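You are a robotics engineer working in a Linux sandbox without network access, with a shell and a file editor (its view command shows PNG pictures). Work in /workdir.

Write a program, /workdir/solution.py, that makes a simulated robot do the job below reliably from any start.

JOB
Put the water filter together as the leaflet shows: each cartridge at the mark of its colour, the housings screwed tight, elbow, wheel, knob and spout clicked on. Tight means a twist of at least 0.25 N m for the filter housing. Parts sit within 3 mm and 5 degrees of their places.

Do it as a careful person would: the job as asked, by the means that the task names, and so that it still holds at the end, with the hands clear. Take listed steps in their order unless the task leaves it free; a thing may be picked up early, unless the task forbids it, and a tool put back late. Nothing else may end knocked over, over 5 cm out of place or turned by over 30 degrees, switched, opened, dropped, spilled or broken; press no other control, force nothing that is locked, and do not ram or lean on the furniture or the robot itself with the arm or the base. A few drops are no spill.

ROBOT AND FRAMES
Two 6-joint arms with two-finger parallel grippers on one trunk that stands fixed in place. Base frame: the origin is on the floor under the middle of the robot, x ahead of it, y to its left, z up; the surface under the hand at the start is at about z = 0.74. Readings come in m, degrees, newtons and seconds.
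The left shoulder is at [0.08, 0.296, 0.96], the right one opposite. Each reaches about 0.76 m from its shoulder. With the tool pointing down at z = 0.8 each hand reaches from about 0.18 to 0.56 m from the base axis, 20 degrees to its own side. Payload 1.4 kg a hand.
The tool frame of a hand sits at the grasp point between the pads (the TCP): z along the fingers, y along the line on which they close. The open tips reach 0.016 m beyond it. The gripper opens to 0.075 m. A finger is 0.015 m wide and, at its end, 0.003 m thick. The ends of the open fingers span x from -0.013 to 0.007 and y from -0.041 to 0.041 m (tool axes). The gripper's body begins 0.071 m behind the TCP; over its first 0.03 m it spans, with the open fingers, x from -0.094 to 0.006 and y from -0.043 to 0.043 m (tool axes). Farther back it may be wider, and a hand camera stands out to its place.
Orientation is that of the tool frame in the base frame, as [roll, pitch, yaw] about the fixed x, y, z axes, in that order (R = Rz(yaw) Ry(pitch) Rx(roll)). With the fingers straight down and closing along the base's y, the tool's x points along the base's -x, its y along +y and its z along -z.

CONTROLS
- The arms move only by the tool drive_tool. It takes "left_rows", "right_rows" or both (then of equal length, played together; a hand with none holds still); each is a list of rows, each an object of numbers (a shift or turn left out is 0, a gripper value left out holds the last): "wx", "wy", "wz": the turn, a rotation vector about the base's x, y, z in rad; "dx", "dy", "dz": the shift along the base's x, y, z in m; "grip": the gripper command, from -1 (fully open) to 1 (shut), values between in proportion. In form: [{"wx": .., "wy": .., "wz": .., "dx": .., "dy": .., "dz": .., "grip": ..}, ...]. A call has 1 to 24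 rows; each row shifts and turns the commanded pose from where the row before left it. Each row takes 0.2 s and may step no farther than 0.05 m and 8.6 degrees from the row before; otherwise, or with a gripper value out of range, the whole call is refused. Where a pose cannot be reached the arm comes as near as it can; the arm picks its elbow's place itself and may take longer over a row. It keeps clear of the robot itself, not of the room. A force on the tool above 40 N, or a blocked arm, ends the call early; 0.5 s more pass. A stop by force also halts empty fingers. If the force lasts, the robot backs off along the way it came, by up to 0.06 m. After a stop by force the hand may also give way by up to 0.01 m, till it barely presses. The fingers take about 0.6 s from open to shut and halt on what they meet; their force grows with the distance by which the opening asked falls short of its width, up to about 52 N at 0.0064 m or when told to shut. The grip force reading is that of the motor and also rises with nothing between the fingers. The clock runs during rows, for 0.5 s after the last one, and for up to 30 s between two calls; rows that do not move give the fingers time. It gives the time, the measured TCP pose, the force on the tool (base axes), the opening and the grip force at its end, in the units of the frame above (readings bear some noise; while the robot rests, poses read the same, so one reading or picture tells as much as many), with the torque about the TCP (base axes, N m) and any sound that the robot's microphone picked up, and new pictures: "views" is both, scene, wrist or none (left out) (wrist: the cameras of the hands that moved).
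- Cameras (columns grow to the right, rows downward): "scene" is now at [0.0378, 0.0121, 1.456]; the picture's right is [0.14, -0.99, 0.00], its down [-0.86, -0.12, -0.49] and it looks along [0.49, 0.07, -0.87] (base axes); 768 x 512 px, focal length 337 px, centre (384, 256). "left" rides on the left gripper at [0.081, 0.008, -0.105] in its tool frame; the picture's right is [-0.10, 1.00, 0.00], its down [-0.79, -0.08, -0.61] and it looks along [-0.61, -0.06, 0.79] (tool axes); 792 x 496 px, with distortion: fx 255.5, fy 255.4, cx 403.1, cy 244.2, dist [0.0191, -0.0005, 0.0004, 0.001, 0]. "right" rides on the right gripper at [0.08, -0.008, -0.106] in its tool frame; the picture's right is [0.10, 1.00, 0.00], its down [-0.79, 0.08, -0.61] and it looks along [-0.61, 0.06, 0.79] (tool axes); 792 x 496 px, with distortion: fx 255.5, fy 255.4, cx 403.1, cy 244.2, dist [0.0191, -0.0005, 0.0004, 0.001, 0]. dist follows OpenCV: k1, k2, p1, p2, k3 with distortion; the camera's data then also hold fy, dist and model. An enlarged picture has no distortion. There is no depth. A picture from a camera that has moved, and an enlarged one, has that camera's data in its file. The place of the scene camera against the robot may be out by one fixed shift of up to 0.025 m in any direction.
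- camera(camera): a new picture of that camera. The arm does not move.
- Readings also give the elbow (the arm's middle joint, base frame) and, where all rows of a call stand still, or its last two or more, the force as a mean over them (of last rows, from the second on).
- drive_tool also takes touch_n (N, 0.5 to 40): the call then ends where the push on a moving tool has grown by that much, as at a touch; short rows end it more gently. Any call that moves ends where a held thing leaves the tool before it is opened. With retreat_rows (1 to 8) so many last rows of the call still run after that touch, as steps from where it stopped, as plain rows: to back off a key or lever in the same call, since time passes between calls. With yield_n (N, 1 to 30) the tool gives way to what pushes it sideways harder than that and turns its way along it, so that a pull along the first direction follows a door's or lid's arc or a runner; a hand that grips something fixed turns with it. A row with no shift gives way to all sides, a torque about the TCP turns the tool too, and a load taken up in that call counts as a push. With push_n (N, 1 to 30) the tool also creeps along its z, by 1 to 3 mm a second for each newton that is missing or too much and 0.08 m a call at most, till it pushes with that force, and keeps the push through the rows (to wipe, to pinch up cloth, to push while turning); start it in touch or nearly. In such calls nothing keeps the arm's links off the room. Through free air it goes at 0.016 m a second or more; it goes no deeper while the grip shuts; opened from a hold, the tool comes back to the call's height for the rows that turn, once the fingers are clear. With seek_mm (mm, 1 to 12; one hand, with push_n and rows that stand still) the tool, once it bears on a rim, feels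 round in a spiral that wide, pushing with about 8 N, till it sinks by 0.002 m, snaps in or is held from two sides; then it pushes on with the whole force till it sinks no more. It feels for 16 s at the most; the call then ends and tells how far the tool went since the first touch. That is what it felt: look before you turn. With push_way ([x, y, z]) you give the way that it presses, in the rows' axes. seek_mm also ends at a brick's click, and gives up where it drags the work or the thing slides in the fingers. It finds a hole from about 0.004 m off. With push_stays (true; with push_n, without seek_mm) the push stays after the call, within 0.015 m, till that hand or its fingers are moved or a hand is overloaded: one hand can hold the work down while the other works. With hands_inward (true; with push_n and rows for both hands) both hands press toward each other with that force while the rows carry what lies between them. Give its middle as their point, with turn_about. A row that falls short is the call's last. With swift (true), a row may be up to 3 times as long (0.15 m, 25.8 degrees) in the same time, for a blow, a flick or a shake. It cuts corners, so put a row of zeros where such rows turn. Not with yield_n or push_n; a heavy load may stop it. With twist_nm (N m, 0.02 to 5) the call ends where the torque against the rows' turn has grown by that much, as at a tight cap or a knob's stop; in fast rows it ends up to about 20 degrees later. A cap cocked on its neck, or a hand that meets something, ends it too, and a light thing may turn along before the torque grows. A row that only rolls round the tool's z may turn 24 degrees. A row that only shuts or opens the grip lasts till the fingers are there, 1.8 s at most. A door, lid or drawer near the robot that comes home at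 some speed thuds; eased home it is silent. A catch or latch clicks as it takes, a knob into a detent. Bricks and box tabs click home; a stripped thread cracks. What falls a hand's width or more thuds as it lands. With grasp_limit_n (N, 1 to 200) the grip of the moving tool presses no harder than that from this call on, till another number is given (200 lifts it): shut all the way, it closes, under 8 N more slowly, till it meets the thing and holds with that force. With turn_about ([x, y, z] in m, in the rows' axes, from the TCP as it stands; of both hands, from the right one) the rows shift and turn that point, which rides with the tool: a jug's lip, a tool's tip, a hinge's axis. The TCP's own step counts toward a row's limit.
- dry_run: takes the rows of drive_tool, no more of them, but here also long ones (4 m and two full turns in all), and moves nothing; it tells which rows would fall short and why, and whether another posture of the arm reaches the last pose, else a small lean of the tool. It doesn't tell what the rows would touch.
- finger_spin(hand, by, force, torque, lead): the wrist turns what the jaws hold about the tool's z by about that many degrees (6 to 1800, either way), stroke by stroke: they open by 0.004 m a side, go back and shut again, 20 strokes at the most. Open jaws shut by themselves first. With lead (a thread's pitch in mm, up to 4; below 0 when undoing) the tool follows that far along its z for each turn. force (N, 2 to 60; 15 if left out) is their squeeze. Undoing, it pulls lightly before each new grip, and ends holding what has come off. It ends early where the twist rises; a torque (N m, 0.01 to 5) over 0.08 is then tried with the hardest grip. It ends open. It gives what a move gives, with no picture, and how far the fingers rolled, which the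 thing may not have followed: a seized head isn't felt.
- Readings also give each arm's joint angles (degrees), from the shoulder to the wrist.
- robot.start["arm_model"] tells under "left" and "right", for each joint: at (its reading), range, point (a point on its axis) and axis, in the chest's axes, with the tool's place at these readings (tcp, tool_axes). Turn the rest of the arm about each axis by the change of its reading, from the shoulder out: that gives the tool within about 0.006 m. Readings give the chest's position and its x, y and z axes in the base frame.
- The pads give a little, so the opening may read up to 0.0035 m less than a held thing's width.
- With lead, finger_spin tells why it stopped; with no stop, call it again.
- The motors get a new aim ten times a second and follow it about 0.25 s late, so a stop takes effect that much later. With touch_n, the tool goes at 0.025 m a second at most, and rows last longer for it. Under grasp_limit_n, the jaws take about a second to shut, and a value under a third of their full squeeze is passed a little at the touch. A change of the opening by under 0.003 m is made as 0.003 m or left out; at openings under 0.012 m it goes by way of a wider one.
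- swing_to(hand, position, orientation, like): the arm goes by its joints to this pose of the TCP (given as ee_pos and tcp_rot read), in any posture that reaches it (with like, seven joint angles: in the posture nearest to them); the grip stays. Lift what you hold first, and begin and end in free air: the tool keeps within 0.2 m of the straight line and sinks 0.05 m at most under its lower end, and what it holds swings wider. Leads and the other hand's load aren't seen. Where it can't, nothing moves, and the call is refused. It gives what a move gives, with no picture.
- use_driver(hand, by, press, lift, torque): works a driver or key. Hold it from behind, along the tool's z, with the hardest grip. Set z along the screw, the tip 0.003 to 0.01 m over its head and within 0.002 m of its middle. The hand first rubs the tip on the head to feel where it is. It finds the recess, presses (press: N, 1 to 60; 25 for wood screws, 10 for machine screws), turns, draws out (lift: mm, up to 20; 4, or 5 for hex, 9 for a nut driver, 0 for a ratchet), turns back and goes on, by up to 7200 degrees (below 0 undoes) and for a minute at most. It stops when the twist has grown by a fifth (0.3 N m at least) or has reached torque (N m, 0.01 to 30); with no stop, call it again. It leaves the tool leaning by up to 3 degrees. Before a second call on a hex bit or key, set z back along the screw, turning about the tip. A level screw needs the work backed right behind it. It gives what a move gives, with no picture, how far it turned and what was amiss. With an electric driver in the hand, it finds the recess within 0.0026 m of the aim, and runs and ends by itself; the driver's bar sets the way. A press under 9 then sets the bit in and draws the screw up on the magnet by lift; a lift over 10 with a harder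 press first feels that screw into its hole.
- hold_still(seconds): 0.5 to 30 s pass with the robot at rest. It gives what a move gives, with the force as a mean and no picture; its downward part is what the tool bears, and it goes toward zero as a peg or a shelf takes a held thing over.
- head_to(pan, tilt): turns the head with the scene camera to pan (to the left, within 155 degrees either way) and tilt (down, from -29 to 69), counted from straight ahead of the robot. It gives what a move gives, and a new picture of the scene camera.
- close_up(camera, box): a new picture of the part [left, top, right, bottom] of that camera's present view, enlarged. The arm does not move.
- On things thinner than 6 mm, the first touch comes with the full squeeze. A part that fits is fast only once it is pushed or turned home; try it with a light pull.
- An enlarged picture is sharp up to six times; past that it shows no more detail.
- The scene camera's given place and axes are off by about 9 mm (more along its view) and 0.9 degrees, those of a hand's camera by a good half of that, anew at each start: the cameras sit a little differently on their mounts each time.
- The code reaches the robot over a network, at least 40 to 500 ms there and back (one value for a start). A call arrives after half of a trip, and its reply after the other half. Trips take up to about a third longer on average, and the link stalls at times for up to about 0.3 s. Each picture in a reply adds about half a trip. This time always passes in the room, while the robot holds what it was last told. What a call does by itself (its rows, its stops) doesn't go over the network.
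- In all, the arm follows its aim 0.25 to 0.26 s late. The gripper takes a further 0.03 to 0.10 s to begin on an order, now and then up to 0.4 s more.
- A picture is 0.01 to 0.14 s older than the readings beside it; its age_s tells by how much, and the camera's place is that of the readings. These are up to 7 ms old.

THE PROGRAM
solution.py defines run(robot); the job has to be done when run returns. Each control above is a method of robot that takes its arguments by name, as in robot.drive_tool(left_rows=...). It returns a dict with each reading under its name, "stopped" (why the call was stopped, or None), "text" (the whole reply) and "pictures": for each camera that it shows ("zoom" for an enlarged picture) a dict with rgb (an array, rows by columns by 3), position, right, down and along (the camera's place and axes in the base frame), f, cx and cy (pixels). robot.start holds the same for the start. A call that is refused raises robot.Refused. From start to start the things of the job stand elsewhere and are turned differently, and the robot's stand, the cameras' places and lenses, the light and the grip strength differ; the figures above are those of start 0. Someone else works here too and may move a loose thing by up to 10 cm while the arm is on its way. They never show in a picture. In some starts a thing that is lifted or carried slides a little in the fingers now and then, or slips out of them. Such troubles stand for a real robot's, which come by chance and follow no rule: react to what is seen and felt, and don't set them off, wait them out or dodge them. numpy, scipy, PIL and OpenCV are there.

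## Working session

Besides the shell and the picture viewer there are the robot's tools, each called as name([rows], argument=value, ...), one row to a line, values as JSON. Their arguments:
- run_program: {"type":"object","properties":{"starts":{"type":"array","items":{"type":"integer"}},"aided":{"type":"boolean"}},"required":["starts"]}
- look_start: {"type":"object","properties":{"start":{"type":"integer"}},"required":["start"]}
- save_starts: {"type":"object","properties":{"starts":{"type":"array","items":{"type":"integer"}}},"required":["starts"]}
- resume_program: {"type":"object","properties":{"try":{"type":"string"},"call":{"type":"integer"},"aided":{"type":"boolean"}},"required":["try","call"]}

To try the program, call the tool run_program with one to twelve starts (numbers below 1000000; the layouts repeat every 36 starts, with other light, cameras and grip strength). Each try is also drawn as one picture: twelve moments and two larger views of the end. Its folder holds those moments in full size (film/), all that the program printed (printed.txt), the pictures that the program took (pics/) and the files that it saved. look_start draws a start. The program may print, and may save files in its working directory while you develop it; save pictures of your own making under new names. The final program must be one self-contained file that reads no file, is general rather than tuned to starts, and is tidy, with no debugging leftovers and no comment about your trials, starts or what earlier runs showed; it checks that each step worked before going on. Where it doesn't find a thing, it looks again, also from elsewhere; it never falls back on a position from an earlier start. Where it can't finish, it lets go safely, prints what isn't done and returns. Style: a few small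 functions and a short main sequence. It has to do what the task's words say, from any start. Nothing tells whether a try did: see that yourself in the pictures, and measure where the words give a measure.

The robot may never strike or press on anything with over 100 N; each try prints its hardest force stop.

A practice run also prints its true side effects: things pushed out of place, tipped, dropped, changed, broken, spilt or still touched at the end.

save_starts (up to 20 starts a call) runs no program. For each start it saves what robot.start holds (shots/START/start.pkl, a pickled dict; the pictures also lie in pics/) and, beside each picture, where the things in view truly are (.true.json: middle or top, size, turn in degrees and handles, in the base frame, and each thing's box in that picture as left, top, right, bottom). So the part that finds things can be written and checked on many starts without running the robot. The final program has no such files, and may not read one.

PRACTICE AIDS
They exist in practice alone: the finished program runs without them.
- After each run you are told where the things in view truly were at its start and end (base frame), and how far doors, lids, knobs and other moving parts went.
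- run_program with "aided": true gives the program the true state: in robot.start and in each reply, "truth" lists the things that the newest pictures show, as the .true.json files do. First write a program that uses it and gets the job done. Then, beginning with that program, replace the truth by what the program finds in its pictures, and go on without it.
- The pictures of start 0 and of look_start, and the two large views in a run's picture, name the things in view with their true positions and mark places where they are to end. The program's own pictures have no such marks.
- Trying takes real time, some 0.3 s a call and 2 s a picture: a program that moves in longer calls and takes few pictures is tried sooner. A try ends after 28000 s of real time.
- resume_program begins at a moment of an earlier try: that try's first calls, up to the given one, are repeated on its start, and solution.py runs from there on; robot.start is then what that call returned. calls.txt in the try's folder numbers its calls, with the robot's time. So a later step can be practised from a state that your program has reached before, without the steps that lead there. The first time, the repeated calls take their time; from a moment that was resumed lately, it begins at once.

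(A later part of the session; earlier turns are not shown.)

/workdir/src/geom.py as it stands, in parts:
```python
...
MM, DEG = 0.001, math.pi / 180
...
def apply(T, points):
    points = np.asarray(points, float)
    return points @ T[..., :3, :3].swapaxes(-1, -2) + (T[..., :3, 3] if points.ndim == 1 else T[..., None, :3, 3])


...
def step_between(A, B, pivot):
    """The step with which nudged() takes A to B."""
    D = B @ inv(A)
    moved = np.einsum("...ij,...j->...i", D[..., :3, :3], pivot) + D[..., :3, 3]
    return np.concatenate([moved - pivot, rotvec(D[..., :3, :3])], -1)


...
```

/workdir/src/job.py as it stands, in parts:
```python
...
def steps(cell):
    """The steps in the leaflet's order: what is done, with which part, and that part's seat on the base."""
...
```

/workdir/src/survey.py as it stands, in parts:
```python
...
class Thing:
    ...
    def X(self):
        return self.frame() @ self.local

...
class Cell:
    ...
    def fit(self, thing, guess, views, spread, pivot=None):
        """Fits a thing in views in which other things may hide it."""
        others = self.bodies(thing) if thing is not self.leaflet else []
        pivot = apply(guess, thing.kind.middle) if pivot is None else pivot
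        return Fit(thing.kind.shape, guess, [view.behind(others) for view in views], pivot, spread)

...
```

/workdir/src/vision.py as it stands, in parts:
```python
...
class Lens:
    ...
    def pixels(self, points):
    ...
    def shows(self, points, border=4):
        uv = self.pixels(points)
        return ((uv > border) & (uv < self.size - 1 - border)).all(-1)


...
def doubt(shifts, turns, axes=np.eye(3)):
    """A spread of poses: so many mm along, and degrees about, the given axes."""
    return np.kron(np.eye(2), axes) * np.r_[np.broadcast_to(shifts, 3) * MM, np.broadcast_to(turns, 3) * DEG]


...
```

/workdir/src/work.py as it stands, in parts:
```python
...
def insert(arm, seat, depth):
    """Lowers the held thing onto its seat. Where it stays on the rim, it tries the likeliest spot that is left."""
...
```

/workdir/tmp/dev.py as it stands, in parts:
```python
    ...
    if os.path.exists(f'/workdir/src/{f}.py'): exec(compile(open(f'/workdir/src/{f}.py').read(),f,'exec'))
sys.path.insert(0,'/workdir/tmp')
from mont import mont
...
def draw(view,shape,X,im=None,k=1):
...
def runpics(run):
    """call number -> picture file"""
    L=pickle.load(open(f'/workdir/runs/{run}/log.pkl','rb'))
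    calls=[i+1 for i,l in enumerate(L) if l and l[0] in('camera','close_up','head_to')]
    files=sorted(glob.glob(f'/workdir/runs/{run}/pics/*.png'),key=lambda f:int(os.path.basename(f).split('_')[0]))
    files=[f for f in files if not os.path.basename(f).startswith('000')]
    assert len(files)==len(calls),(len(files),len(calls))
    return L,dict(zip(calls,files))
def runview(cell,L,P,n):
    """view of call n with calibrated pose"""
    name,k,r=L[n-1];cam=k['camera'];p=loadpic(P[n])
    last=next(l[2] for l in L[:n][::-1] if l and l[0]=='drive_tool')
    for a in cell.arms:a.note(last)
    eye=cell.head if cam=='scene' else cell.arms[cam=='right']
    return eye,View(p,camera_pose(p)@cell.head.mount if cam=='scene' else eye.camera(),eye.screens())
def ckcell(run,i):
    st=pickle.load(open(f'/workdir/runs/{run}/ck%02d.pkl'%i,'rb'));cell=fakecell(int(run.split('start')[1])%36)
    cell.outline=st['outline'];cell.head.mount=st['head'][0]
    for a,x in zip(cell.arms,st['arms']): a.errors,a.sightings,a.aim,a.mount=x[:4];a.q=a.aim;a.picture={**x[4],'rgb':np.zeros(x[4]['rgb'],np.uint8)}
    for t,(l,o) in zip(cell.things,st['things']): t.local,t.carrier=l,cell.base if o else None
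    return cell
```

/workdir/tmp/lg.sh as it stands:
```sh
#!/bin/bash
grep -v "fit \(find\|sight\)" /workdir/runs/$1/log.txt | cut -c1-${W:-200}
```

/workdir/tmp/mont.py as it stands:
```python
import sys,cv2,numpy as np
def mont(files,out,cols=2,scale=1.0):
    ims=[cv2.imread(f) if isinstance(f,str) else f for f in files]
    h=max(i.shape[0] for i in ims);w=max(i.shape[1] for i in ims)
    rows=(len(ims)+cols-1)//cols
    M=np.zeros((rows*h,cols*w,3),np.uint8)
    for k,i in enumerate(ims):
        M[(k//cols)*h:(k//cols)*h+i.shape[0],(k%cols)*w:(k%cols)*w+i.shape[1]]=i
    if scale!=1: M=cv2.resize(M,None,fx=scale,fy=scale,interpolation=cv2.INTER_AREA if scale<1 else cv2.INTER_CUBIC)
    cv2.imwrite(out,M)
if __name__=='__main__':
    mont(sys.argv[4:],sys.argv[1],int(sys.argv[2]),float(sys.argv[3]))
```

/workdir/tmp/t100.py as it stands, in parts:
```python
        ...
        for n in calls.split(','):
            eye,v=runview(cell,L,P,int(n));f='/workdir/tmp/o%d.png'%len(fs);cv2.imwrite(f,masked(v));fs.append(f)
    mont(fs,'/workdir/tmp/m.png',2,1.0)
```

run_program(starts=[377,413,381,379,365,360,361,362,363,364,366,367])

```text
start 377: the program ran to its end; ended at 2060 s after 1482 calls; force stops 0; side effects: none; picture: runs/037_start377/film.png
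truly, at the start (base frame, m): filter base middle [0.63, -0.011, 0.769], turned -81.0 degrees; sealing ring middle [0.444, 0.073, 0.756], turned -100.0 degrees; sediment cartridge middle [0.634, 0.27, 0.785], turned -59.0 degrees; sealing ring middle [0.428, -0.016, 0.756], turned -100.0 degrees; carbon cartridge middle [0.713, 0.322, 0.785], turned -177.0 degrees; sealing ring middle [0.412, -0.105, 0.756], turned -100.0 degrees; mineral cartridge middle [0.416, 0.316, 0.785], turned 138.0 degrees; filter housing middle [0.466, -0.293, 0.768], turned 100.0 degrees; filter housing middle [0.398, -0.443, 0.768], turned -67.0 degrees; filter housing middle [0.67, -0.472, 0.768], turned 48.0 degrees; inlet elbow middle [0.544, 0.326, 0.749], turned 108.0 degrees; month wheel middle [0.433, 0.195, 0.746], turned -147.0 degrees; flow knob middle [0.362, -0.3, 0.751], turned -29.0 degrees; swan neck spout middle [0.676, -0.339, 0.829], turned 26.0 degrees; seal rest middle [0.428, -0.016, 0.747], turned -100.0 degrees; spout block middle [0.658, -0.301, 0.757], turned -64.0 degrees
truly, at the end (base frame, m): filter base middle [0.63, -0.011, 0.769], turned -81.0 degrees; sealing ring middle [0.614, 0.087, 0.777], turned -106.0 degrees; sediment cartridge middle [0.614, 0.087, 0.82], turned -78.0 degrees; sealing ring middle [0.628, 0.003, 0.777], turned -108.0 degrees; carbon cartridge middle [0.628, 0.004, 0.82], turned -173.0 degrees; sealing ring middle [0.642, -0.08, 0.777], turned -71.0 degrees; mineral cartridge middle [0.642, -0.08, 0.82], turned 96.0 degrees; filter housing middle [0.614, 0.088, 0.839], turned -154.0 degrees; filter housing middle [0.628, 0.004, 0.839], turned -164.0 degrees; filter housing middle [0.642, -0.08, 0.839], turned -149.0 degrees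; inlet elbow middle [0.629, 0.168, 0.792], turned -81.0 degrees; month wheel middle [0.575, 0.152, 0.782], turned -168.0 degrees; flow knob middle [0.629, -0.173, 0.786], turned -18.0 degrees; swan neck spout middle [0.649, -0.169, 0.86], turned -82.0 degrees
The water filter is put together. setbacks 1

start 413: the program ran to its end; ended at 2272 s after 1583 calls; force stops 0; side effects: none; picture: runs/037_start413/film.png
truly, at the start (base frame, m): filter base middle [0.63, -0.011, 0.769], turned -81.0 degrees; sealing ring middle [0.444, 0.073, 0.756], turned -100.0 degrees; sediment cartridge middle [0.634, 0.27, 0.785], turned -59.0 degrees; sealing ring middle [0.428, -0.016, 0.756], turned -100.0 degrees; carbon cartridge middle [0.713, 0.322, 0.785], turned -177.0 degrees; sealing ring middle [0.412, -0.105, 0.756], turned -100.0 degrees; mineral cartridge middle [0.416, 0.316, 0.785], turned 138.0 degrees; filter housing middle [0.466, -0.293, 0.768], turned 100.0 degrees; filter housing middle [0.398, -0.443, 0.768], turned -67.0 degrees; filter housing middle [0.67, -0.472, 0.768], turned 48.0 degrees; inlet elbow middle [0.544, 0.326, 0.749], turned 108.0 degrees; month wheel middle [0.433, 0.195, 0.746], turned -147.0 degrees; flow knob middle [0.362, -0.3, 0.751], turned -29.0 degrees; swan neck spout middle [0.676, -0.339, 0.829], turned 26.0 degrees; seal rest middle [0.428, -0.016, 0.747], turned -100.0 degrees; spout block middle [0.658, -0.301, 0.757], turned -64.0 degrees
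truly, at the end (base frame, m): filter base middle [0.615, -0.015, 0.769], turned -86.0 degrees; sealing ring middle [0.608, 0.085, 0.777], turned -111.0 degrees; sediment cartridge middle [0.607, 0.085, 0.82], turned -80.0 degrees; sealing ring middle [0.614, 0.0, 0.777], turned -119.0 degrees; carbon cartridge middle [0.614, 0.001, 0.82], turned -180.0 degrees; sealing ring middle [0.62, -0.084, 0.777], turned -80.0 degrees; mineral cartridge middle [0.62, -0.084, 0.82], turned 78.0 degrees; filter housing middle [0.608, 0.085, 0.839], turned -155.0 degrees; filter housing middle [0.614, 0.0, 0.839], turned -174.0 degrees; filter housing middle [0.62, -0.084, 0.839], turned -146.0 degrees; inlet elbow middle [0.63, 0.164, 0.792], turned -86.0 degrees; month wheel middle [0.574, 0.153, 0.782], turned -174.0 degrees; flow knob middle [0.599, -0.176, 0.786], turned -24.0 degrees; swan neck spout middle [0.619, -0.172, 0.86], turned -90.0 degrees
The water filter is put together. setbacks 0

start 381: the program ran to its end; ended at 1714 s after 1183 calls; force stops 0; side effects: none; picture: runs/037_start381/film.png
truly, at the start (base frame, m): filter base middle [0.545, 0.16, 0.769], turned -94.0 degrees; sealing ring middle [0.335, 0.26, 0.756], turned -65.0 degrees; sediment cartridge middle [0.586, 0.437, 0.785], turned 86.0 degrees; sealing ring middle [0.373, 0.179, 0.756], turned -65.0 degrees; carbon cartridge middle [0.673, 0.531, 0.785], turned -65.0 degrees; sealing ring middle [0.412, 0.098, 0.756], turned -65.0 degrees; mineral cartridge middle [0.356, 0.51, 0.785], turned -88.0 degrees; filter housing middle [0.345, -0.084, 0.768], turned -69.0 degrees; filter housing middle [0.276, -0.226, 0.768], turned -140.0 degrees; filter housing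 middle [0.542, -0.329, 0.768], turned -63.0 degrees; inlet elbow middle [0.517, 0.497, 0.749], turned -59.0 degrees; month wheel middle [0.388, 0.366, 0.746], turned 3.0 degrees; flow knob middle [0.265, -0.103, 0.751], turned 89.0 degrees; swan neck spout middle [0.497, -0.156, 0.829], turned -17.0 degrees; spout block middle [0.509, -0.115, 0.757], turned -107.0 degrees; seal rest middle [0.373, 0.179, 0.747], turned -65.0 degrees
truly, at the end (base frame, m): filter base middle [0.545, 0.16, 0.769], turned -94.0 degrees; sealing ring middle [0.551, 0.26, 0.777], turned -106.0 degrees; sediment cartridge middle [0.551, 0.26, 0.82], turned 70.0 degrees; sealing ring middle [0.546, 0.175, 0.777], turned -121.0 degrees; carbon cartridge middle [0.546, 0.175, 0.82], turned -72.0 degrees; sealing ring middle [0.54, 0.09, 0.777], turned -144.0 degrees; mineral cartridge middle [0.541, 0.09, 0.82], turned -155.0 degrees; filter housing middle [0.551, 0.259, 0.839], turned 167.0 degrees; filter housing middle [0.546, 0.175, 0.839], turned -142.0 degrees; filter housing middle [0.541, 0.09, 0.839], turned -169.0 degrees; inlet elbow middle [0.584, 0.335, 0.792], turned -93.0 degrees; month wheel middle [0.527, 0.331, 0.782], turned 61.0 degrees; flow knob middle [0.507, 0.002, 0.786], turned 159.0 degrees; swan neck spout middle [0.527, 0.002, 0.86], turned -96.0 degrees
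The water filter is put together. setbacks 1

start 379: the program ran to its end; ended at 1648 s after 1121 calls; force stops 0; side effects: none; picture: runs/037_start379/film.png
truly, at the start (base frame, m): filter base middle [0.512, -0.062, 0.769], turned -86.0 degrees; sealing ring middle [0.278, 0.03, 0.756], turned -87.0 degrees; sediment cartridge middle [0.681, 0.18, 0.785], turned 159.0 degrees; sealing ring middle [0.282, -0.059, 0.756], turned -87.0 degrees; carbon cartridge middle [0.63, 0.364, 0.785], turned 53.0 degrees; sealing ring middle [0.286, -0.149, 0.756], turned -87.0 degrees; mineral cartridge middle [0.459, 0.329, 0.785], turned 67.0 degrees; filter housing middle [0.411, -0.355, 0.768], turned -175.0 degrees; filter housing middle [0.31, -0.493, 0.768], turned -10.0 degrees; filter housing middle [0.442, -0.5, 0.768], turned 97.0 degrees; inlet elbow middle [0.409, 0.262, 0.749], turned -97.0 degrees; month wheel middle [0.28, 0.126, 0.746], turned 119.0 degrees; flow knob middle [0.351, -0.24, 0.751], turned -42.0 degrees; swan neck spout middle [0.545, -0.382, 0.829], turned -11.0 degrees; seal rest middle [0.282, -0.059, 0.747], turned -87.0 degrees; spout block middle [0.552, -0.341, 0.757], turned -101.0 degrees
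truly, at the end (base frame, m): filter base middle [0.512, -0.062, 0.769], turned -86.0 degrees; sealing ring middle [0.505, 0.038, 0.777], turned -153.0 degrees; sediment cartridge middle [0.505, 0.038, 0.82], turned 141.0 degrees; sealing ring middle [0.51, -0.046, 0.777], turned -33.0 degrees; carbon cartridge middle [0.51, -0.047, 0.82], turned 12.0 degrees; sealing ring middle [0.516, -0.132, 0.777], turned 96.0 degrees; mineral cartridge middle [0.515, -0.131, 0.82], turned 23.0 degrees; filter housing middle [0.505, 0.038, 0.839], turned 144.0 degrees; filter housing middle [0.511, -0.047, 0.839], turned 12.0 degrees; filter housing middle [0.516, -0.132, 0.839], turned -171.0 degrees; inlet elbow middle [0.528, 0.117, 0.792], turned -87.0 degrees; month wheel middle [0.473, 0.106, 0.782], turned -136.0 degrees; flow knob middle [0.494, -0.223, 0.786], turned -52.0 degrees; swan neck spout middle [0.514, -0.221, 0.86], turned -88.0 degrees
The water filter is put together. setbacks 1

start 365: the program ran to its end; ended at 2318 s after 1279 calls; force stops 0; side effects: none; picture: runs/037_start365/film.png
truly, at the start (base frame, m): filter base middle [0.591, -0.002, 0.769], turned -75.0 degrees; sealing ring middle [0.407, 0.125, 0.756], turned -92.0 degrees; sediment cartridge middle [0.698, 0.33, 0.785], turned -166.0 degrees; sealing ring middle [0.404, 0.035, 0.756], turned -92.0 degrees; carbon cartridge middle [0.688, 0.443, 0.785], turned -141.0 degrees; sealing ring middle [0.4, -0.055, 0.756], turned -92.0 degrees; mineral cartridge middle [0.478, 0.399, 0.785], turned -86.0 degrees; filter housing middle [0.542, -0.295, 0.8], turned -87.0 degrees; filter housing middle [0.38, -0.418, 0.768], turned -161.0 degrees; filter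 housing middle [0.51, -0.431, 0.768], turned -70.0 degrees; inlet elbow middle [0.65, 0.269, 0.749], turned -35.0 degrees; month wheel middle [0.436, 0.317, 0.746], turned 10.0 degrees; flow knob middle [0.397, -0.254, 0.751], turned -50.0 degrees; swan neck spout middle [0.646, -0.32, 0.829], turned -36.0 degrees; seal rest middle [0.404, 0.035, 0.747], turned -92.0 degrees
truly, at the end (base frame, m): filter base middle [0.591, -0.002, 0.769], turned -75.0 degrees; sealing ring middle [0.566, 0.096, 0.777], turned -110.0 degrees; sediment cartridge middle [0.566, 0.095, 0.82], turned 167.0 degrees; sealing ring middle [0.587, 0.012, 0.777], turned -114.0 degrees; carbon cartridge middle [0.588, 0.013, 0.82], turned 177.0 degrees; sealing ring middle [0.609, -0.07, 0.777], turned -72.0 degrees; mineral cartridge middle [0.609, -0.069, 0.82], turned -133.0 degrees; filter housing middle [0.566, 0.095, 0.839], turned -68.0 degrees; filter housing middle [0.609, -0.069, 0.839], turned -105.0 degrees; filter housing middle [0.588, 0.013, 0.839], turned -177.0 degrees; inlet elbow middle [0.573, 0.177, 0.792], turned -75.0 degrees; month wheel middle [0.521, 0.156, 0.782], turned -19.0 degrees; flow knob middle [0.605, -0.163, 0.786], turned 45.0 degrees; swan neck spout middle [0.624, -0.155, 0.86], turned -80.0 degrees
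The water filter is put together. setbacks 1

start 360: the program ran to its end; ended at 2170 s after 1267 calls; force stops 0; side effects: none; picture: runs/037_start360/film.png
truly, at the start (base frame, m): filter base middle [0.539, 0.164, 0.769], turned -102.0 degrees; sealing ring middle [0.361, 0.284, 0.756], turned -88.0 degrees; sediment cartridge middle [0.681, 0.314, 0.785], turned 174.0 degrees; sealing ring middle [0.363, 0.194, 0.756], turned -88.0 degrees; carbon cartridge middle [0.542, 0.433, 0.785], turned 151.0 degrees; sealing ring middle [0.366, 0.104, 0.756], turned -88.0 degrees; mineral cartridge middle [0.384, 0.499, 0.785], turned 166.0 degrees; filter housing middle [0.453, -0.138, 0.768], turned -99.0 degrees; filter housing middle [0.311, -0.211, 0.768], turned -63.0 degrees; filter housing middle [0.504, -0.37, 0.768], turned -15.0 degrees; inlet elbow middle [0.411, 0.426, 0.749], turned 93.0 degrees; month wheel middle [0.277, 0.304, 0.746], turned 21.0 degrees; flow knob middle [0.357, -0.064, 0.751], turned -175.0 degrees; swan neck spout middle [0.587, -0.159, 0.829], turned 11.0 degrees; seal rest middle [0.363, 0.194, 0.747], turned -88.0 degrees; spout block middle [0.579, -0.118, 0.757], turned -79.0 degrees
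truly, at the end (base frame, m): filter base middle [0.54, 0.164, 0.769], turned -102.0 degrees; sealing ring middle [0.559, 0.262, 0.777], turned -90.0 degrees; sediment cartridge middle [0.56, 0.262, 0.82], turned 172.0 degrees; sealing ring middle [0.543, 0.178, 0.777], turned -102.0 degrees; carbon cartridge middle [0.542, 0.178, 0.82], turned 121.0 degrees; sealing ring middle [0.526, 0.096, 0.777], turned -142.0 degrees; mineral cartridge middle [0.525, 0.095, 0.82], turned 114.0 degrees; filter housing middle [0.56, 0.262, 0.839], turned 165.0 degrees; filter housing middle [0.543, 0.179, 0.839], turned -140.0 degrees; filter housing middle [0.525, 0.095, 0.839], turned -169.0 degrees; inlet elbow middle [0.603, 0.332, 0.792], turned -102.0 degrees; month wheel middle [0.547, 0.336, 0.782], turned 136.0 degrees; flow knob middle [0.479, 0.013, 0.786], turned 176.0 degrees; swan neck spout middle [0.499, 0.008, 0.86], turned -100.0 degrees
The water filter is put together. setbacks 2

start 361: the program ran to its end; ended at 1840 s after 1114 calls; force stops 0; side effects: none; picture: runs/037_start361/film.png
truly, at the start (base frame, m): filter base middle [0.595, 0.123, 0.769], turned 99.0 degrees; sealing ring middle [0.423, 0.207, 0.756], turned -94.0 degrees; sediment cartridge middle [0.402, 0.329, 0.785], turned 64.0 degrees; sealing ring middle [0.417, 0.117, 0.756], turned -94.0 degrees; carbon cartridge middle [0.606, 0.408, 0.785], turned -69.0 degrees; sealing ring middle [0.411, 0.027, 0.756], turned -94.0 degrees; mineral cartridge middle [0.359, 0.534, 0.785], turned 111.0 degrees; filter housing middle [0.419, -0.092, 0.768], turned -11.0 degrees; filter housing middle [0.314, -0.239, 0.768], turned 95.0 degrees; filter housing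 middle [0.465, -0.211, 0.768], turned 91.0 degrees; inlet elbow middle [0.357, 0.401, 0.749], turned 28.0 degrees; month wheel middle [0.319, 0.3, 0.746], turned -91.0 degrees; flow knob middle [0.319, 0.057, 0.751], turned 145.0 degrees; swan neck spout middle [0.586, -0.245, 0.829], turned 9.0 degrees; seal rest middle [0.417, 0.117, 0.747], turned -94.0 degrees; spout block middle [0.58, -0.204, 0.757], turned -81.0 degrees
truly, at the end (base frame, m): filter base middle [0.595, 0.123, 0.769], turned 99.0 degrees; sealing ring middle [0.584, 0.192, 0.777], turned -101.0 degrees; sediment cartridge middle [0.61, 0.024, 0.82], turned 32.0 degrees; sealing ring middle [0.598, 0.107, 0.777], turned -108.0 degrees; carbon cartridge middle [0.598, 0.108, 0.82], turned -104.0 degrees; sealing ring middle [0.61, 0.024, 0.777], turned -112.0 degrees; mineral cartridge middle [0.584, 0.192, 0.82], turned 54.0 degrees; filter housing middle [0.584, 0.192, 0.839], turned -153.0 degrees; filter housing middle [0.611, 0.024, 0.839], turned -159.0 degrees; filter housing middle [0.597, 0.108, 0.839], turned -155.0 degrees; inlet elbow middle [0.595, -0.057, 0.792], turned 97.0 degrees; month wheel middle [0.65, -0.04, 0.782], turned -126.0 degrees; flow knob middle [0.597, 0.285, 0.786], turned -172.0 degrees; swan neck spout middle [0.577, 0.281, 0.86], turned 98.0 degrees
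The water filter is put together. setbacks 0

start 362: the program ran to its end; ended at 1853 s after 1282 calls; force stops 0; side effects: none; picture: runs/037_start362/film.png
truly, at the start (base frame, m): filter base middle [0.534, 0.142, 0.769], turned -84.0 degrees; sealing ring middle [0.381, 0.18, 0.756], turned -88.0 degrees; sediment cartridge middle [0.497, 0.437, 0.785], turned -1.0 degrees; sealing ring middle [0.383, 0.09, 0.756], turned -88.0 degrees; carbon cartridge middle [0.616, 0.415, 0.785], turned -62.0 degrees; sealing ring middle [0.386, 0.001, 0.756], turned -88.0 degrees; mineral cartridge middle [0.445, 0.558, 0.785], turned 61.0 degrees; filter housing middle [0.485, -0.13, 0.768], turned 165.0 degrees; filter housing middle [0.325, -0.348, 0.768], turned 163.0 degrees; filter housing middle [0.548, -0.315, 0.768], turned 140.0 degrees; inlet elbow middle [0.359, 0.351, 0.749], turned 9.0 degrees; month wheel middle [0.401, 0.27, 0.746], turned 48.0 degrees; flow knob middle [0.317, 0.035, 0.751], turned -40.0 degrees; swan neck spout middle [0.656, -0.209, 0.829], turned 21.0 degrees; seal rest middle [0.383, 0.09, 0.747], turned -88.0 degrees
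truly, at the end (base frame, m): filter base middle [0.534, 0.143, 0.769], turned -84.0 degrees; sealing ring middle [0.524, 0.242, 0.777], turned -99.0 degrees; sediment cartridge middle [0.524, 0.242, 0.82], turned -21.0 degrees; sealing ring middle [0.532, 0.157, 0.777], turned -104.0 degrees; carbon cartridge middle [0.532, 0.158, 0.82], turned -101.0 degrees; sealing ring middle [0.541, 0.074, 0.777], turned -119.0 degrees; mineral cartridge middle [0.541, 0.073, 0.82], turned 1.0 degrees; filter housing middle [0.524, 0.242, 0.839], turned 94.0 degrees; filter housing middle [0.541, 0.073, 0.839], turned -148.0 degrees; filter housing middle [0.533, 0.158, 0.839], turned -108.0 degrees; inlet elbow middle [0.545, 0.322, 0.792], turned -85.0 degrees; month wheel middle [0.49, 0.309, 0.782], turned 83.0 degrees; flow knob middle [0.522, -0.019, 0.786], turned -67.0 degrees; swan neck spout middle [0.542, -0.017, 0.86], turned -86.0 degrees
The water filter is put together. setbacks 2

start 363: the program ran to its end; ended at 1810 s after 1159 calls; force stops 0; side effects: none; picture: runs/037_start363/film.png
truly, at the start (base frame, m): filter base middle [0.534, -0.054, 0.769], turned -90.0 degrees; sealing ring middle [0.321, 0.057, 0.756], turned -102.0 degrees; sediment cartridge middle [0.398, 0.162, 0.785], turned -159.0 degrees; sealing ring middle [0.303, -0.031, 0.756], turned -102.0 degrees; carbon cartridge middle [0.658, 0.319, 0.785], turned 18.0 degrees; sealing ring middle [0.285, -0.119, 0.756], turned -102.0 degrees; mineral cartridge middle [0.434, 0.369, 0.785], turned 78.0 degrees; filter housing middle [0.475, -0.373, 0.768], turned 94.0 degrees; filter housing middle [0.256, -0.481, 0.768], turned 69.0 degrees; filter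 housing middle [0.5, -0.515, 0.768], turned -9.0 degrees; inlet elbow middle [0.435, 0.301, 0.749], turned 80.0 degrees; month wheel middle [0.381, 0.269, 0.746], turned -148.0 degrees; flow knob middle [0.314, -0.235, 0.751], turned -50.0 degrees; swan neck spout middle [0.617, -0.413, 0.829], turned 25.0 degrees; seal rest middle [0.303, -0.031, 0.747], turned -102.0 degrees
truly, at the end (base frame, m): filter base middle [0.533, -0.054, 0.769], turned -90.0 degrees; sealing ring middle [0.533, 0.046, 0.777], turned -139.0 degrees; sediment cartridge middle [0.533, 0.046, 0.82], turned -163.0 degrees; sealing ring middle [0.532, -0.038, 0.777], turned -146.0 degrees; carbon cartridge middle [0.533, -0.039, 0.82], turned -18.0 degrees; sealing ring middle [0.533, -0.125, 0.777], turned -52.0 degrees; mineral cartridge middle [0.533, -0.124, 0.82], turned 24.0 degrees; filter housing middle [0.534, 0.046, 0.839], turned -163.0 degrees; filter housing middle [0.533, -0.124, 0.839], turned -169.0 degrees; filter housing middle [0.533, -0.039, 0.839], turned -167.0 degrees; inlet elbow middle [0.562, 0.123, 0.792], turned -90.0 degrees; month wheel middle [0.506, 0.116, 0.782], turned -74.0 degrees; flow knob middle [0.505, -0.214, 0.786], turned -72.0 degrees; swan neck spout middle [0.525, -0.213, 0.86], turned -92.0 degrees
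The water filter is put together. setbacks 0

start 364: the program ran to its end; ended at 1754 s after 1286 calls; force stops 0; side effects: none; picture: runs/037_start364/film.png
truly, at the start (base frame, m): filter base middle [0.487, 0.159, 0.769], turned -94.0 degrees; sealing ring middle [0.243, 0.209, 0.756], turned -92.0 degrees; sediment cartridge middle [0.466, 0.428, 0.785], turned -130.0 degrees; sealing ring middle [0.24, 0.119, 0.756], turned -92.0 degrees; carbon cartridge middle [0.364, 0.493, 0.785], turned 157.0 degrees; sealing ring middle [0.237, 0.029, 0.756], turned -92.0 degrees; mineral cartridge middle [0.366, 0.568, 0.785], turned -3.0 degrees; filter housing middle [0.368, -0.03, 0.8], turned -95.0 degrees; filter housing middle [0.271, -0.291, 0.768], turned -176.0 degrees; filter housing middle [0.275, -0.171, 0.768], turned 149.0 degrees; inlet elbow middle [0.35, 0.271, 0.749], turned -138.0 degrees; month wheel middle [0.324, 0.372, 0.746], turned -90.0 degrees; flow knob middle [0.293, -0.066, 0.751], turned -48.0 degrees; swan neck spout middle [0.547, -0.218, 0.829], turned 36.0 degrees; seal rest middle [0.24, 0.119, 0.747], turned -92.0 degrees; spout block middle [0.523, -0.184, 0.757], turned -54.0 degrees
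truly, at the end (base frame, m): filter base middle [0.487, 0.158, 0.769], turned -94.0 degrees; sealing ring middle [0.493, 0.258, 0.777], turned 6.0 degrees; sediment cartridge middle [0.493, 0.258, 0.82], turned -154.0 degrees; sealing ring middle [0.488, 0.172, 0.777], turned -38.0 degrees; carbon cartridge middle [0.488, 0.173, 0.82], turned 144.0 degrees; sealing ring middle [0.483, 0.089, 0.777], turned 43.0 degrees; mineral cartridge middle [0.482, 0.088, 0.82], turned -84.0 degrees; filter housing middle [0.493, 0.258, 0.839], turned -62.0 degrees; filter housing middle [0.483, 0.088, 0.839], turned -119.0 degrees; filter housing middle [0.488, 0.173, 0.839], turned 10.0 degrees; inlet elbow middle [0.526, 0.334, 0.792], turned -93.0 degrees; month wheel middle [0.47, 0.33, 0.782], turned -51.0 degrees; flow knob middle [0.449, 0.0, 0.786], turned -25.0 degrees; swan neck spout middle [0.47, -0.001, 0.86], turned -94.0 degrees
The water filter is put together. setbacks 2

start 366: the program ran to its end; ended at 1892 s after 1208 calls; force stops 0; side effects: none; picture: runs/037_start366/film.png
truly, at the start (base frame, m): filter base middle [0.567, 0.006, 0.769], turned 85.0 degrees; sealing ring middle [0.377, 0.051, 0.756], turned -85.0 degrees; sediment cartridge middle [0.733, 0.173, 0.785], turned -127.0 degrees; sealing ring middle [0.385, -0.039, 0.756], turned -85.0 degrees; carbon cartridge middle [0.684, 0.353, 0.785], turned 49.0 degrees; sealing ring middle [0.393, -0.129, 0.756], turned -85.0 degrees; mineral cartridge middle [0.462, 0.311, 0.785], turned -146.0 degrees; filter housing middle [0.647, -0.254, 0.8], turned -94.0 degrees; filter housing middle [0.363, -0.488, 0.768], turned -62.0 degrees; filter housing middle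 [0.469, -0.555, 0.768], turned 104.0 degrees; inlet elbow middle [0.59, 0.298, 0.749], turned 162.0 degrees; month wheel middle [0.406, 0.141, 0.746], turned 159.0 degrees; flow knob middle [0.361, -0.267, 0.751], turned -81.0 degrees; swan neck spout middle [0.63, -0.386, 0.829], turned 6.0 degrees; seal rest middle [0.385, -0.039, 0.747], turned -85.0 degrees
truly, at the end (base frame, m): filter base middle [0.566, 0.006, 0.769], turned 85.0 degrees; sealing ring middle [0.573, 0.076, 0.777], turned -111.0 degrees; sediment cartridge middle [0.557, -0.094, 0.82], turned -130.0 degrees; sealing ring middle [0.565, -0.008, 0.777], turned -64.0 degrees; carbon cartridge middle [0.565, -0.009, 0.82], turned 20.0 degrees; sealing ring middle [0.557, -0.093, 0.777], turned -69.0 degrees; mineral cartridge middle [0.572, 0.076, 0.82], turned -170.0 degrees; filter housing middle [0.573, 0.076, 0.839], turned -66.0 degrees; filter housing middle [0.565, -0.009, 0.839], turned 169.0 degrees; filter housing middle [0.557, -0.094, 0.839], turned -95.0 degrees; inlet elbow middle [0.521, -0.167, 0.792], turned 75.0 degrees; month wheel middle [0.578, -0.166, 0.782], turned 180.0 degrees; flow knob middle [0.609, 0.163, 0.786], turned -30.0 degrees; swan neck spout middle [0.589, 0.164, 0.86], turned 85.0 degrees
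The water filter is put together. setbacks 0

start 367: the program ran to its end; ended at 1831 s after 1143 calls; force stops 0; side effects: none; picture: runs/037_start367/film.png
truly, at the start (base frame, m): filter base middle [0.56, -0.023, 0.769], turned 87.0 degrees; sealing ring middle [0.373, 0.073, 0.756], turned -96.0 degrees; sediment cartridge middle [0.589, 0.25, 0.785], turned -45.0 degrees; sealing ring middle [0.364, -0.017, 0.756], turned -96.0 degrees; carbon cartridge middle [0.609, 0.385, 0.785], turned 173.0 degrees; sealing ring middle [0.354, -0.106, 0.756], turned -96.0 degrees; mineral cartridge middle [0.508, 0.267, 0.785], turned -164.0 degrees; filter housing middle [0.408, -0.269, 0.768], turned -39.0 degrees; filter housing middle [0.285, -0.438, 0.768], turned -30.0 degrees; filter housing middle [0.455, -0.414, 0.768], turned -7.0 degrees; inlet elbow middle [0.406, 0.164, 0.749], turned 85.0 degrees; month wheel middle [0.257, 0.235, 0.746], turned -152.0 degrees; flow knob middle [0.273, -0.147, 0.751], turned 32.0 degrees; swan neck spout middle [0.606, -0.359, 0.829], turned 15.0 degrees; seal rest middle [0.364, -0.017, 0.747], turned -96.0 degrees; spout block middle [0.595, -0.318, 0.757], turned -75.0 degrees
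truly, at the end (base frame, m): filter base middle [0.56, -0.023, 0.769], turned 87.0 degrees; sealing ring middle [0.563, 0.046, 0.777], turned -112.0 degrees; sediment cartridge middle [0.555, -0.123, 0.82], turned -77.0 degrees; sealing ring middle [0.56, -0.038, 0.777], turned -141.0 degrees; carbon cartridge middle [0.559, -0.038, 0.82], turned 132.0 degrees; sealing ring middle [0.556, -0.122, 0.777], turned 111.0 degrees; mineral cartridge middle [0.563, 0.047, 0.82], turned 175.0 degrees; filter housing middle [0.563, 0.047, 0.839], turned -165.0 degrees; filter housing middle [0.556, -0.123, 0.839], turned -30.0 degrees; filter housing middle [0.559, -0.038, 0.839], turned 154.0 degrees; inlet elbow middle [0.524, -0.199, 0.792], turned 87.0 degrees; month wheel middle [0.58, -0.194, 0.782], turned -164.0 degrees; flow knob middle [0.596, 0.135, 0.786], turned 96.0 degrees; swan neck spout middle [0.575, 0.137, 0.86], turned 89.0 degrees
The water filter is put together. setbacks 0
```

```bash
cd /workdir; W=190 tmp/lg.sh 037_start366 | sed -n '/STEP 9/,/STEP 10/p' | grep -v "strayed\|   down" ; echo; W=230 tmp/lg.sh 037_start365 | sed -n '/STEP 12/,$p' | grep -v "strayed\|   down" | tail -42
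```

```text
[907 1392s] === STEP 9 elbow
[914 1392s] take elbow left h-17 l15 [ 0.  0. 17.]
[920 1419s]   fit look elbow share 0.91 n 128 at [588.5  284.   749.77] step [ 0.69 -1.02  0.24] [-0.15  0.1  -0.19] sd [0.53 0.18 0.8 ]
[922 1421s]   fit look elbow share 0.87 n 124 at [588.61 284.11 749.68] step [ 0.14  0.09 -0.11] [-0.07  0.   -0.1 ] sd [0.52 0.19 0.58]
[924 1426s] gripped elbow 33.2 err [-0.69  0.26 -0.49]
[927 1430s] bring False h-30 l15 [0.35 0.13 0.75]
[929 1434s]   fit look_in_hand elbow share 0.95 n 103 at [345.72 129.74 778.95] step [ 0.01 -0.06  0.06] [0.14 0.33 0.2 ] sd [0.46 0.29 0.45]
[929 1434s]   fit look_in_hand elbow share 0.91 n 102 at [345.71 129.73 778.95] step [ 0.01 -0.07  0.07] [0.29 0.5  0.17] sd [0.66 0.42 0.66]
[946 1452s]   fit look elbow share 0.93 n 127 at [345.69 129.32 749.52] step [-0.2   0.41 -0.04] [ 0.05 -0.01 -0.08] sd [0.48 0.28 0.73]
[946 1452s] take elbow left h60 l-35 [ 7.25  0.   25.  ]
[949 1459s]   fit look elbow share 0.87 n 141 at [343.77 129.63 750.21] step [-1.95  0.34  0.7 ] [0.11 0.07 0.14] sd [0.09 0.12 0.85]
[951 1461s]   fit look elbow share 0.92 n 142 at [343.68 128.33 750.31] step [-0.05 -1.35  0.08] [ 0.01  0.05 -0.21] sd [0.07 0.08 0.67]
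[955 1467s] gripped elbow 32.4 err [ 1.03  0.42 -0.98]
[958 1472s] bring True h-9 l54 [ 0.53 -0.16  0.78]
[961 1480s]   fit look_at_base base share 1.00 n 17 at [576.99   6.72 740.  ] step [ 0.28 -0.03  0.  ] [-0.   -0.    0.09] sd [1.72 3.99 0.1 ]
[962 1480s]   fit look_at_base base share 0.93 n 74 at [577.76   8.2  741.12] step [1.44 1.27 0.69] [0.16 0.07 0.21] sd [0.84 0.18 0.35]
[963 1480s]   fit look_in_hand elbow share 1.00 n 107 at [ 531.95 -159.46  816.43] step [ 0.34 -0.14  0.24] [-0.14  0.12  0.13] sd [0.58 0.12 0.06]
[963 1480s]   fit look_in_hand elbow share 1.00 n 107 at [ 532.08 -159.5   816.4 ] step [ 0.64 -0.18  0.22] [-0.15  0.42  0.45] sd [0.73 0.14 0.06]
[980 1499s] press 7.0 off [-1.25  1.11 -3.42] tilt [ 0.23  0.17 -0.48] F [ 2.6 -1.4  7.3] M [ 0.06 -0.05  0.  ] w 32.4
[981 1500s] press 8.5 off [-1.47  1.94 -4.36] tilt [ 0.75  0.24 -0.64] F [ 1.2 -2.2  6.7] M [ 0.04 -0.09 -0.04] w 32.4
[982 1501s] press 10.0 off [-2.7   3.41 -5.72] tilt [ 0.96  0.32 -0.9 ] F [-1.5  2.3  9.2] M [ 0.04 -0.08 -0.03] w 32.4
[983 1502s] press 11.5 off [-2.78  1.91 -5.23] tilt [ 1.05  0.38 -0.67] F [ 0.1 -0.5 10.6] M [ 0.13 -0.03 -0.03] w 32.4
[984 1503s] press 13.0 off [-3.4   1.47 -5.62] tilt [ 0.93  0.59 -0.71] F [-1.7  1.1 12.1] M [ 0.25 -0.05  0.01] w 32.4
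[985 1504s] press 14.5 off [-3.69  0.48 -5.3 ] tilt [ 0.36  0.9  -0.53] F [-0.8 -1.9 12.3] M [0.28 0.   0.15] w 32.4
[986 1505s] press 16.0 off [-3.93  0.27 -5.83] tilt [ 0.27  0.95 -0.62] F [-4.1  2.4 14.2] M [0.32 0.07 0.11] w 32.4
[987 1506s] press 17.5 off [-3.77 -0.03 -5.92] tilt [ 0.38  0.91 -0.62] F [-7.5  5.2 16. ] M [0.4  0.07 0.14] w 32.4
[988 1507s] press 19.0 off [-3.97 -0.08 -6.18] tilt [ 0.47  0.86 -0.43] F [-10.    8.   16.4] M [0.37 0.04 0.16] w 32.4
[989 1508s]   !! drive_tool None {'heard': 'snap'}
[989 1508s] press 20.5 off [-4.33  0.36 -7.11] tilt [ 0.46  0.91 -0.52] F [-9.2  8.3 17.7] M [ 0.49 -0.35  0.18] w 32.4
[991 1511s]   !! drive_tool None {'heard': 'pop'}
[991 1511s] relaxed off [-1.42 -1.8  -0.3 ] tilt [ 0.1   0.43 -0.2 ] F [ 0.3 -0.9  0. ] M [-0.03 -0.02  0.  ] w 32.4
[992 1513s] press 7.0 off [-2.23  1.49 -4.34] tilt [ 0.64 -0.01 -0.32] F [ 0.9 -4.   6.3] M [ 0.07 -0.08 -0.03] w 32.4
[993 1514s]   !! drive_tool None {'heard': 'snap'}
[993 1514s] press 8.5 off [-2.54  1.37 -4.88] tilt [ 0.55  0.21 -0.66] F [ 3.9 -5.   6. ] M [ 0.19 -0.09  0.12] w 32.4
[995 1517s] relaxed off [-0.51 -1.23 -1.36] tilt [ 0.22  0.11 -0.1 ] F [-1.6  1.8  0.3] M [ 0.1  -0.15  0.3 ] w 32.4
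[997 1521s] checkpoint 10 call 997
[997 1521s] === STEP 10 wheel

[1171 2067s]   fit look_in_hand spout share 0.73 n 90 at [ 666.88 -142.05  825.78] step [0.4  0.03 0.58] [ 0.55 -0.66 -0.02] sd [0.71 0.27 0.29]
[1181 2096s]   fit look_at_base base share 0.97 n 107 at [599.57   6.91 740.  ] step [0.03 0.01 0.  ] [0.   0.   0.01] sd [0.38 0.26 0.1 ]
[1182 2096s]   fit look_at_base base share 0.00 n 0 at [599.57   6.91 740.  ] step [-0.  0.  0.] [-0. -0.  0.] sd [1.3 1.3 1.3]
[1183 2096s] match_turn best 0.0 [(0.92, 38, 0.3, 1.09), (0.84, 49, 0.1, 1.04), (0.81, 31, -0.3, 0.95), (0.65, 34, 0.5, 1.18)] TRUE {}
[1184 2104s] trued TRUE {}
[1210 2147s]   fit look_at_base base share 0.97 n 158 at [599.57   6.89 740.01] step [ 0.02 -0.01  0.  ] [0.   0.   0.01] sd [0.29 0.18 0.1 ]
[1211 2147s]   fit look_at_base base share 0.00 n 0 at [599.57   6.89 740.01] step [0. 0. 0.] [ 0.  0. -0.] sd [1.3 1.3 1.3]
[1212 2147s] match_turn best -4.0 [(0.77, 162, -3.5, 0.68), (0.7, 76, -4.3, 1.3), (0.9, 106, -3.2, 0.69), (0.87, 157, -4.4, 0.54)] TRUE {}
[1212 2147s] sight_spout 41.47731353778035 TRUE {}
[1212 2147s] swivel 41.47731353778035 right h26 l75 [ 80.   0. 119.] -43.477313537780354
[1216 2167s]   fit look spout share 0.78 n 169 at [ 668.04 -138.21  775.  ] step [-0.37  2.04 -0.  ] [-0.15 -0.47 -0.73] sd [1.79 1.36 0.53]
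[1218 2170s]   fit look spout share 0.87 n 160 at [ 667.57 -138.49  775.38] step [-0.47 -0.28  0.38] [-0.65  0.59  0.33] sd [0.71 0.55 0.34]
[1221 2176s] gripped spout 8.0 err [2.47 0.87 0.52]
[1234 2211s]   fit look_at_base base share 0.96 n 158 at [599.57   6.89 740.01] step [-0.  0.  0.] [ 0.  0. -0.] sd [0.29 0.18 0.1 ]
[1235 2211s]   fit look_at_base base share 0.00 n 0 at [599.57   6.89 740.01] step [0. 0. 0.] [-0.  0. -0.] sd [1.3 1.3 1.3]
[1236 2211s] match_turn best -2.0 [(0.7, 91, -2.4, 0.79), (0.89, 71, -2.0, 1.5), (0.72, 124, -2.0, 1.35), (0.82, 142, -3.4, 0.29)] TRUE {}
[1236 2211s] sight_spout -4.919677086013758 TRUE {}
[1236 2211s] press grip right h54 l86 [ 0.  0. 88.]
[1240 2230s]   fit look spout share 0.71 n 176 at [ 665.23 -143.04  776.1 ] step [-3.45 -2.38  1.09] [-1.31  0.25 -3.79] sd [0.67 0.95 0.54]
[1242 2234s]   fit look spout share 0.77 n 123 at [ 665.82 -143.76  776.61] step [ 0.59 -0.71  0.51] [-0.67 -0.04  1.04] sd [0.76 0.99 0.26]
[1244 2238s] gripped spout 7.8 err [-0.63  0.27 -0.34]
[1245 2238s]   fit look_at_base base share 0.95 n 153 at [599.58   6.87 740.01] step [ 0.01 -0.03  0.01] [-0.  0. -0.] sd [0.3  0.19 0.1 ]
[1246 2238s]   fit look_at_base base share 0.84 n 61 at [598.84   7.47 740.04] step [-0.76  0.62  0.15] [-0.03 -0.04  0.  ] sd [0.51 0.78 0.12]
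[1247 2238s]   fit look_in_hand spout share 0.68 n 60 at [ 666.44 -143.52  776.26] step [-0.13  0.04 -0.37] [ 0.03 -0.63 -0.34] sd [0.32 0.58 0.57]
[1247 2238s]   fit look_in_hand spout share 0.83 n 60 at [ 669.57 -137.81  777.84] step [0.63 1.29 1.09] [ 2.89 -2.15  0.32] sd [0.52 0.96 1.03]
[1247 2238s] taken again -7.953448554031793 TRUE {}
[1258 2272s]   fit look_at_base base share 0.94 n 157 at [599.6    6.84 740.01] step [ 0.77 -0.63  0.01] [-0.  0.  0.] sd [0.29 0.18 0.1 ]
[1259 2272s]   fit look_at_base base share 0.00 n 0 at [599.6    6.84 740.01] step [0. 0. 0.] [ 0.  0. -0.] sd [1.3 1.3 1.3]
[1260 2272s] match_turn best 2.0 [(0.73, 85, 1.7, 0.73), (0.74, 88, 1.0, 0.57), (0.67, 91, 1.2, 0.61), (0.72, 118, 0.2, 0.29)] TRUE {}
[1260 2272s] sight_spout -6.828395615270322 TRUE {}
[1261 2283s] set straight 0.07520607630655585 TRUE {}
[1262 2285s] press 7.0 off [ 1.77 -1.99 -2.  ] tilt [-0.45  0.32 -0.23] F [ 0.2 -0.9  8.2] M [-0.09  0.09  0.03] w 7.8
[1263 2286s] press 8.5 off [ 1.89 -2.08 -2.49] tilt [-0.24  0.17 -0.22] F [-0.5 -1.4  9.8] M [-0.07  0.14  0.01] w 7.8
[1264 2288s] press 10.0 off [ 1.56 -2.38 -2.93] tilt [-0.45  0.12 -0.12] F [-0.8 -1.5 10.5] M [-0.09  0.1  -0.02] w 7.8
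[1265 2289s] press 11.5 off [ 1.5  -2.45 -3.45] tilt [-0.71  0.16 -0.33] F [-0.4 -1.6 11. ] M [0.   0.12 0.  ] w 7.8
[1266 2290s] press 13.0 off [ 2.1  -1.43 -3.95] tilt [-0.51  0.02 -0.32] F [-5.5 -0.4 14.4] M [0.02 0.21 0.03] w 7.8
[1267 2292s] press 14.5 off [ 2.79  1.43 -3.59] tilt [ 0.42 -0.53 -0.27] F [-6.  -1.5 13.7] M [0.03 0.3  0.  ] w 7.8
[1268 2293s] press 16.0 off [ 1.25  4.94 -3.67] tilt [ 1.44 -1.27 -0.41] F [-5.8 -2.7 12.5] M [0.02 0.37 0.09] w 7.8
[1269 2295s]   !! drive_tool None {'heard': 'snap'}
[1269 2295s] press 17.5 off [ 0.24  5.56 -4.85] tilt [ 1.54 -1.33 -0.51] F [-9.9 -2.3 15.5] M [0.41 0.28 0.05] w 7.8
[1271 2298s] relaxed off [-0.87  3.38 -0.82] tilt [ 1.4  -0.32  0.16] F [ 1.6 -1.2 -0.4] M [0.   0.2  0.16] w 7.8
[1279 2317s] cpu 155.036677036
```

```bash
cd /workdir && grep -n "heard" runs/037_start366/log.txt | cut -c1-120; cat > tmp/t103.py <<'E'
import sys
sys.path.insert(0,'/workdir/tmp')
from dev import *
run=sys.argv[1];ck=int(sys.argv[2]);name=sys.argv[3];cell=ckcell(run,ck);L,P=runpics(run)
thing=getattr(cell,name);seat=[s for f,t,s in steps(cell) if t is thing][0];thing.local,thing.carrier=seat,cell.base
fs=[]
for n in range(int(sys.argv[4]),int(sys.argv[5])):
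    if n not in P or L[n-1][0]=='head_to': continue
    eye,v=runview(cell,L,P,n);c=apply(thing.X,thing.kind.corners)
    if v.shows(c).mean()<.8: continue
    f=cell.fit(thing,thing.X,[v],doubt(3,(1,1,8)),thing.X[:3,3])
    if f.count<20: continue
    print(n,eye.name,round(f.share,2),f.count,step_between(thing.X,f.X,thing.X[:3,3])/np.repeat((MM,DEG),3),np.sqrt(f.covariance[5,5])/DEG)
    im=draw(v,thing.kind.shape,f.X);uv=v.pixels(c);m=(uv.min(0)+uv.max(0))/2;r=np.ptp(uv,axis=0).max()*.8
    im=cv2.resize(cv2.getRectSubPix(im,(int(2*r),int(2*r)),tuple(m)),(300,300));cv2.putText(im,str(n),(5,20),0,.7,(0,255,255),2)
    fs.append('/workdir/tmp/o%d.png'%len(fs));cv2.imwrite(fs[-1],im)
mont(fs,'/workdir/tmp/m.png',5,1.0)
E
python tmp/t103.py 037_start366 10 elbow 990 1208
```

```text
749:[989 1508s]   !! drive_tool None {'heard': 'snap'}
751:[991 1511s]   !! drive_tool None {'heard': 'pop'}
754:[993 1514s]   !! drive_tool None {'heard': 'snap'}
796:[1044 1587s]   !! drive_tool None {'heard': 'snap'}
839:[1097 1669s]   !! drive_tool None {'heard': 'snap'}
905:[1201 1876s]   !! drive_tool None {'heard': 'snap'}
1019 scene 0.95 39 [-0.61 -0.26 -0.66 -0.02 -0.1  -9.44] 2.5539359031714524
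1020 right 0.96 96 [-0.99  0.97 -0.27  0.05 -0.08 -9.48] 0.7334623199739914
1021 right 0.97 118 [-1.05  0.93 -0.2   0.13  0.14 -9.69] 0.4950719194935102
1049 scene 0.92 39 [-0.63 -0.2  -0.64  0.04 -0.11 -9.19] 2.5346119287342286
1051 scene 0.98 44 [-0.55 -0.06 -0.74  0.07 -0.14 -9.44] 1.8144755985794812
1070 scene 0.92 39 [-0.62 -0.21 -0.67 -0.   -0.09 -9.28] 2.4864044661354594
1102 scene 0.97 40 [-0.57 -0.19 -0.69 -0.02 -0.1  -9.54] 2.3800401053597158
1104 scene 0.98 44 [-0.55 -0.07 -0.76  0.06 -0.13 -9.48] 1.8054300057200452
1125 left 0.71 35 [-1.15 -0.22 -0.93  0.06 -0.11 -5.67] 5.074845453693954
1164 scene 0.92 39 [-0.57 -0.19 -0.68  0.02 -0.1  -9.46] 2.374828192936859
1175 scene 0.92 39 [-0.62 -0.14 -0.72  0.03 -0.11 -9.53] 2.3669239308859957
1187 scene 0.92 39 [-0.55 -0.14 -0.65  0.05 -0.12 -9.57] 2.375510998045721
```

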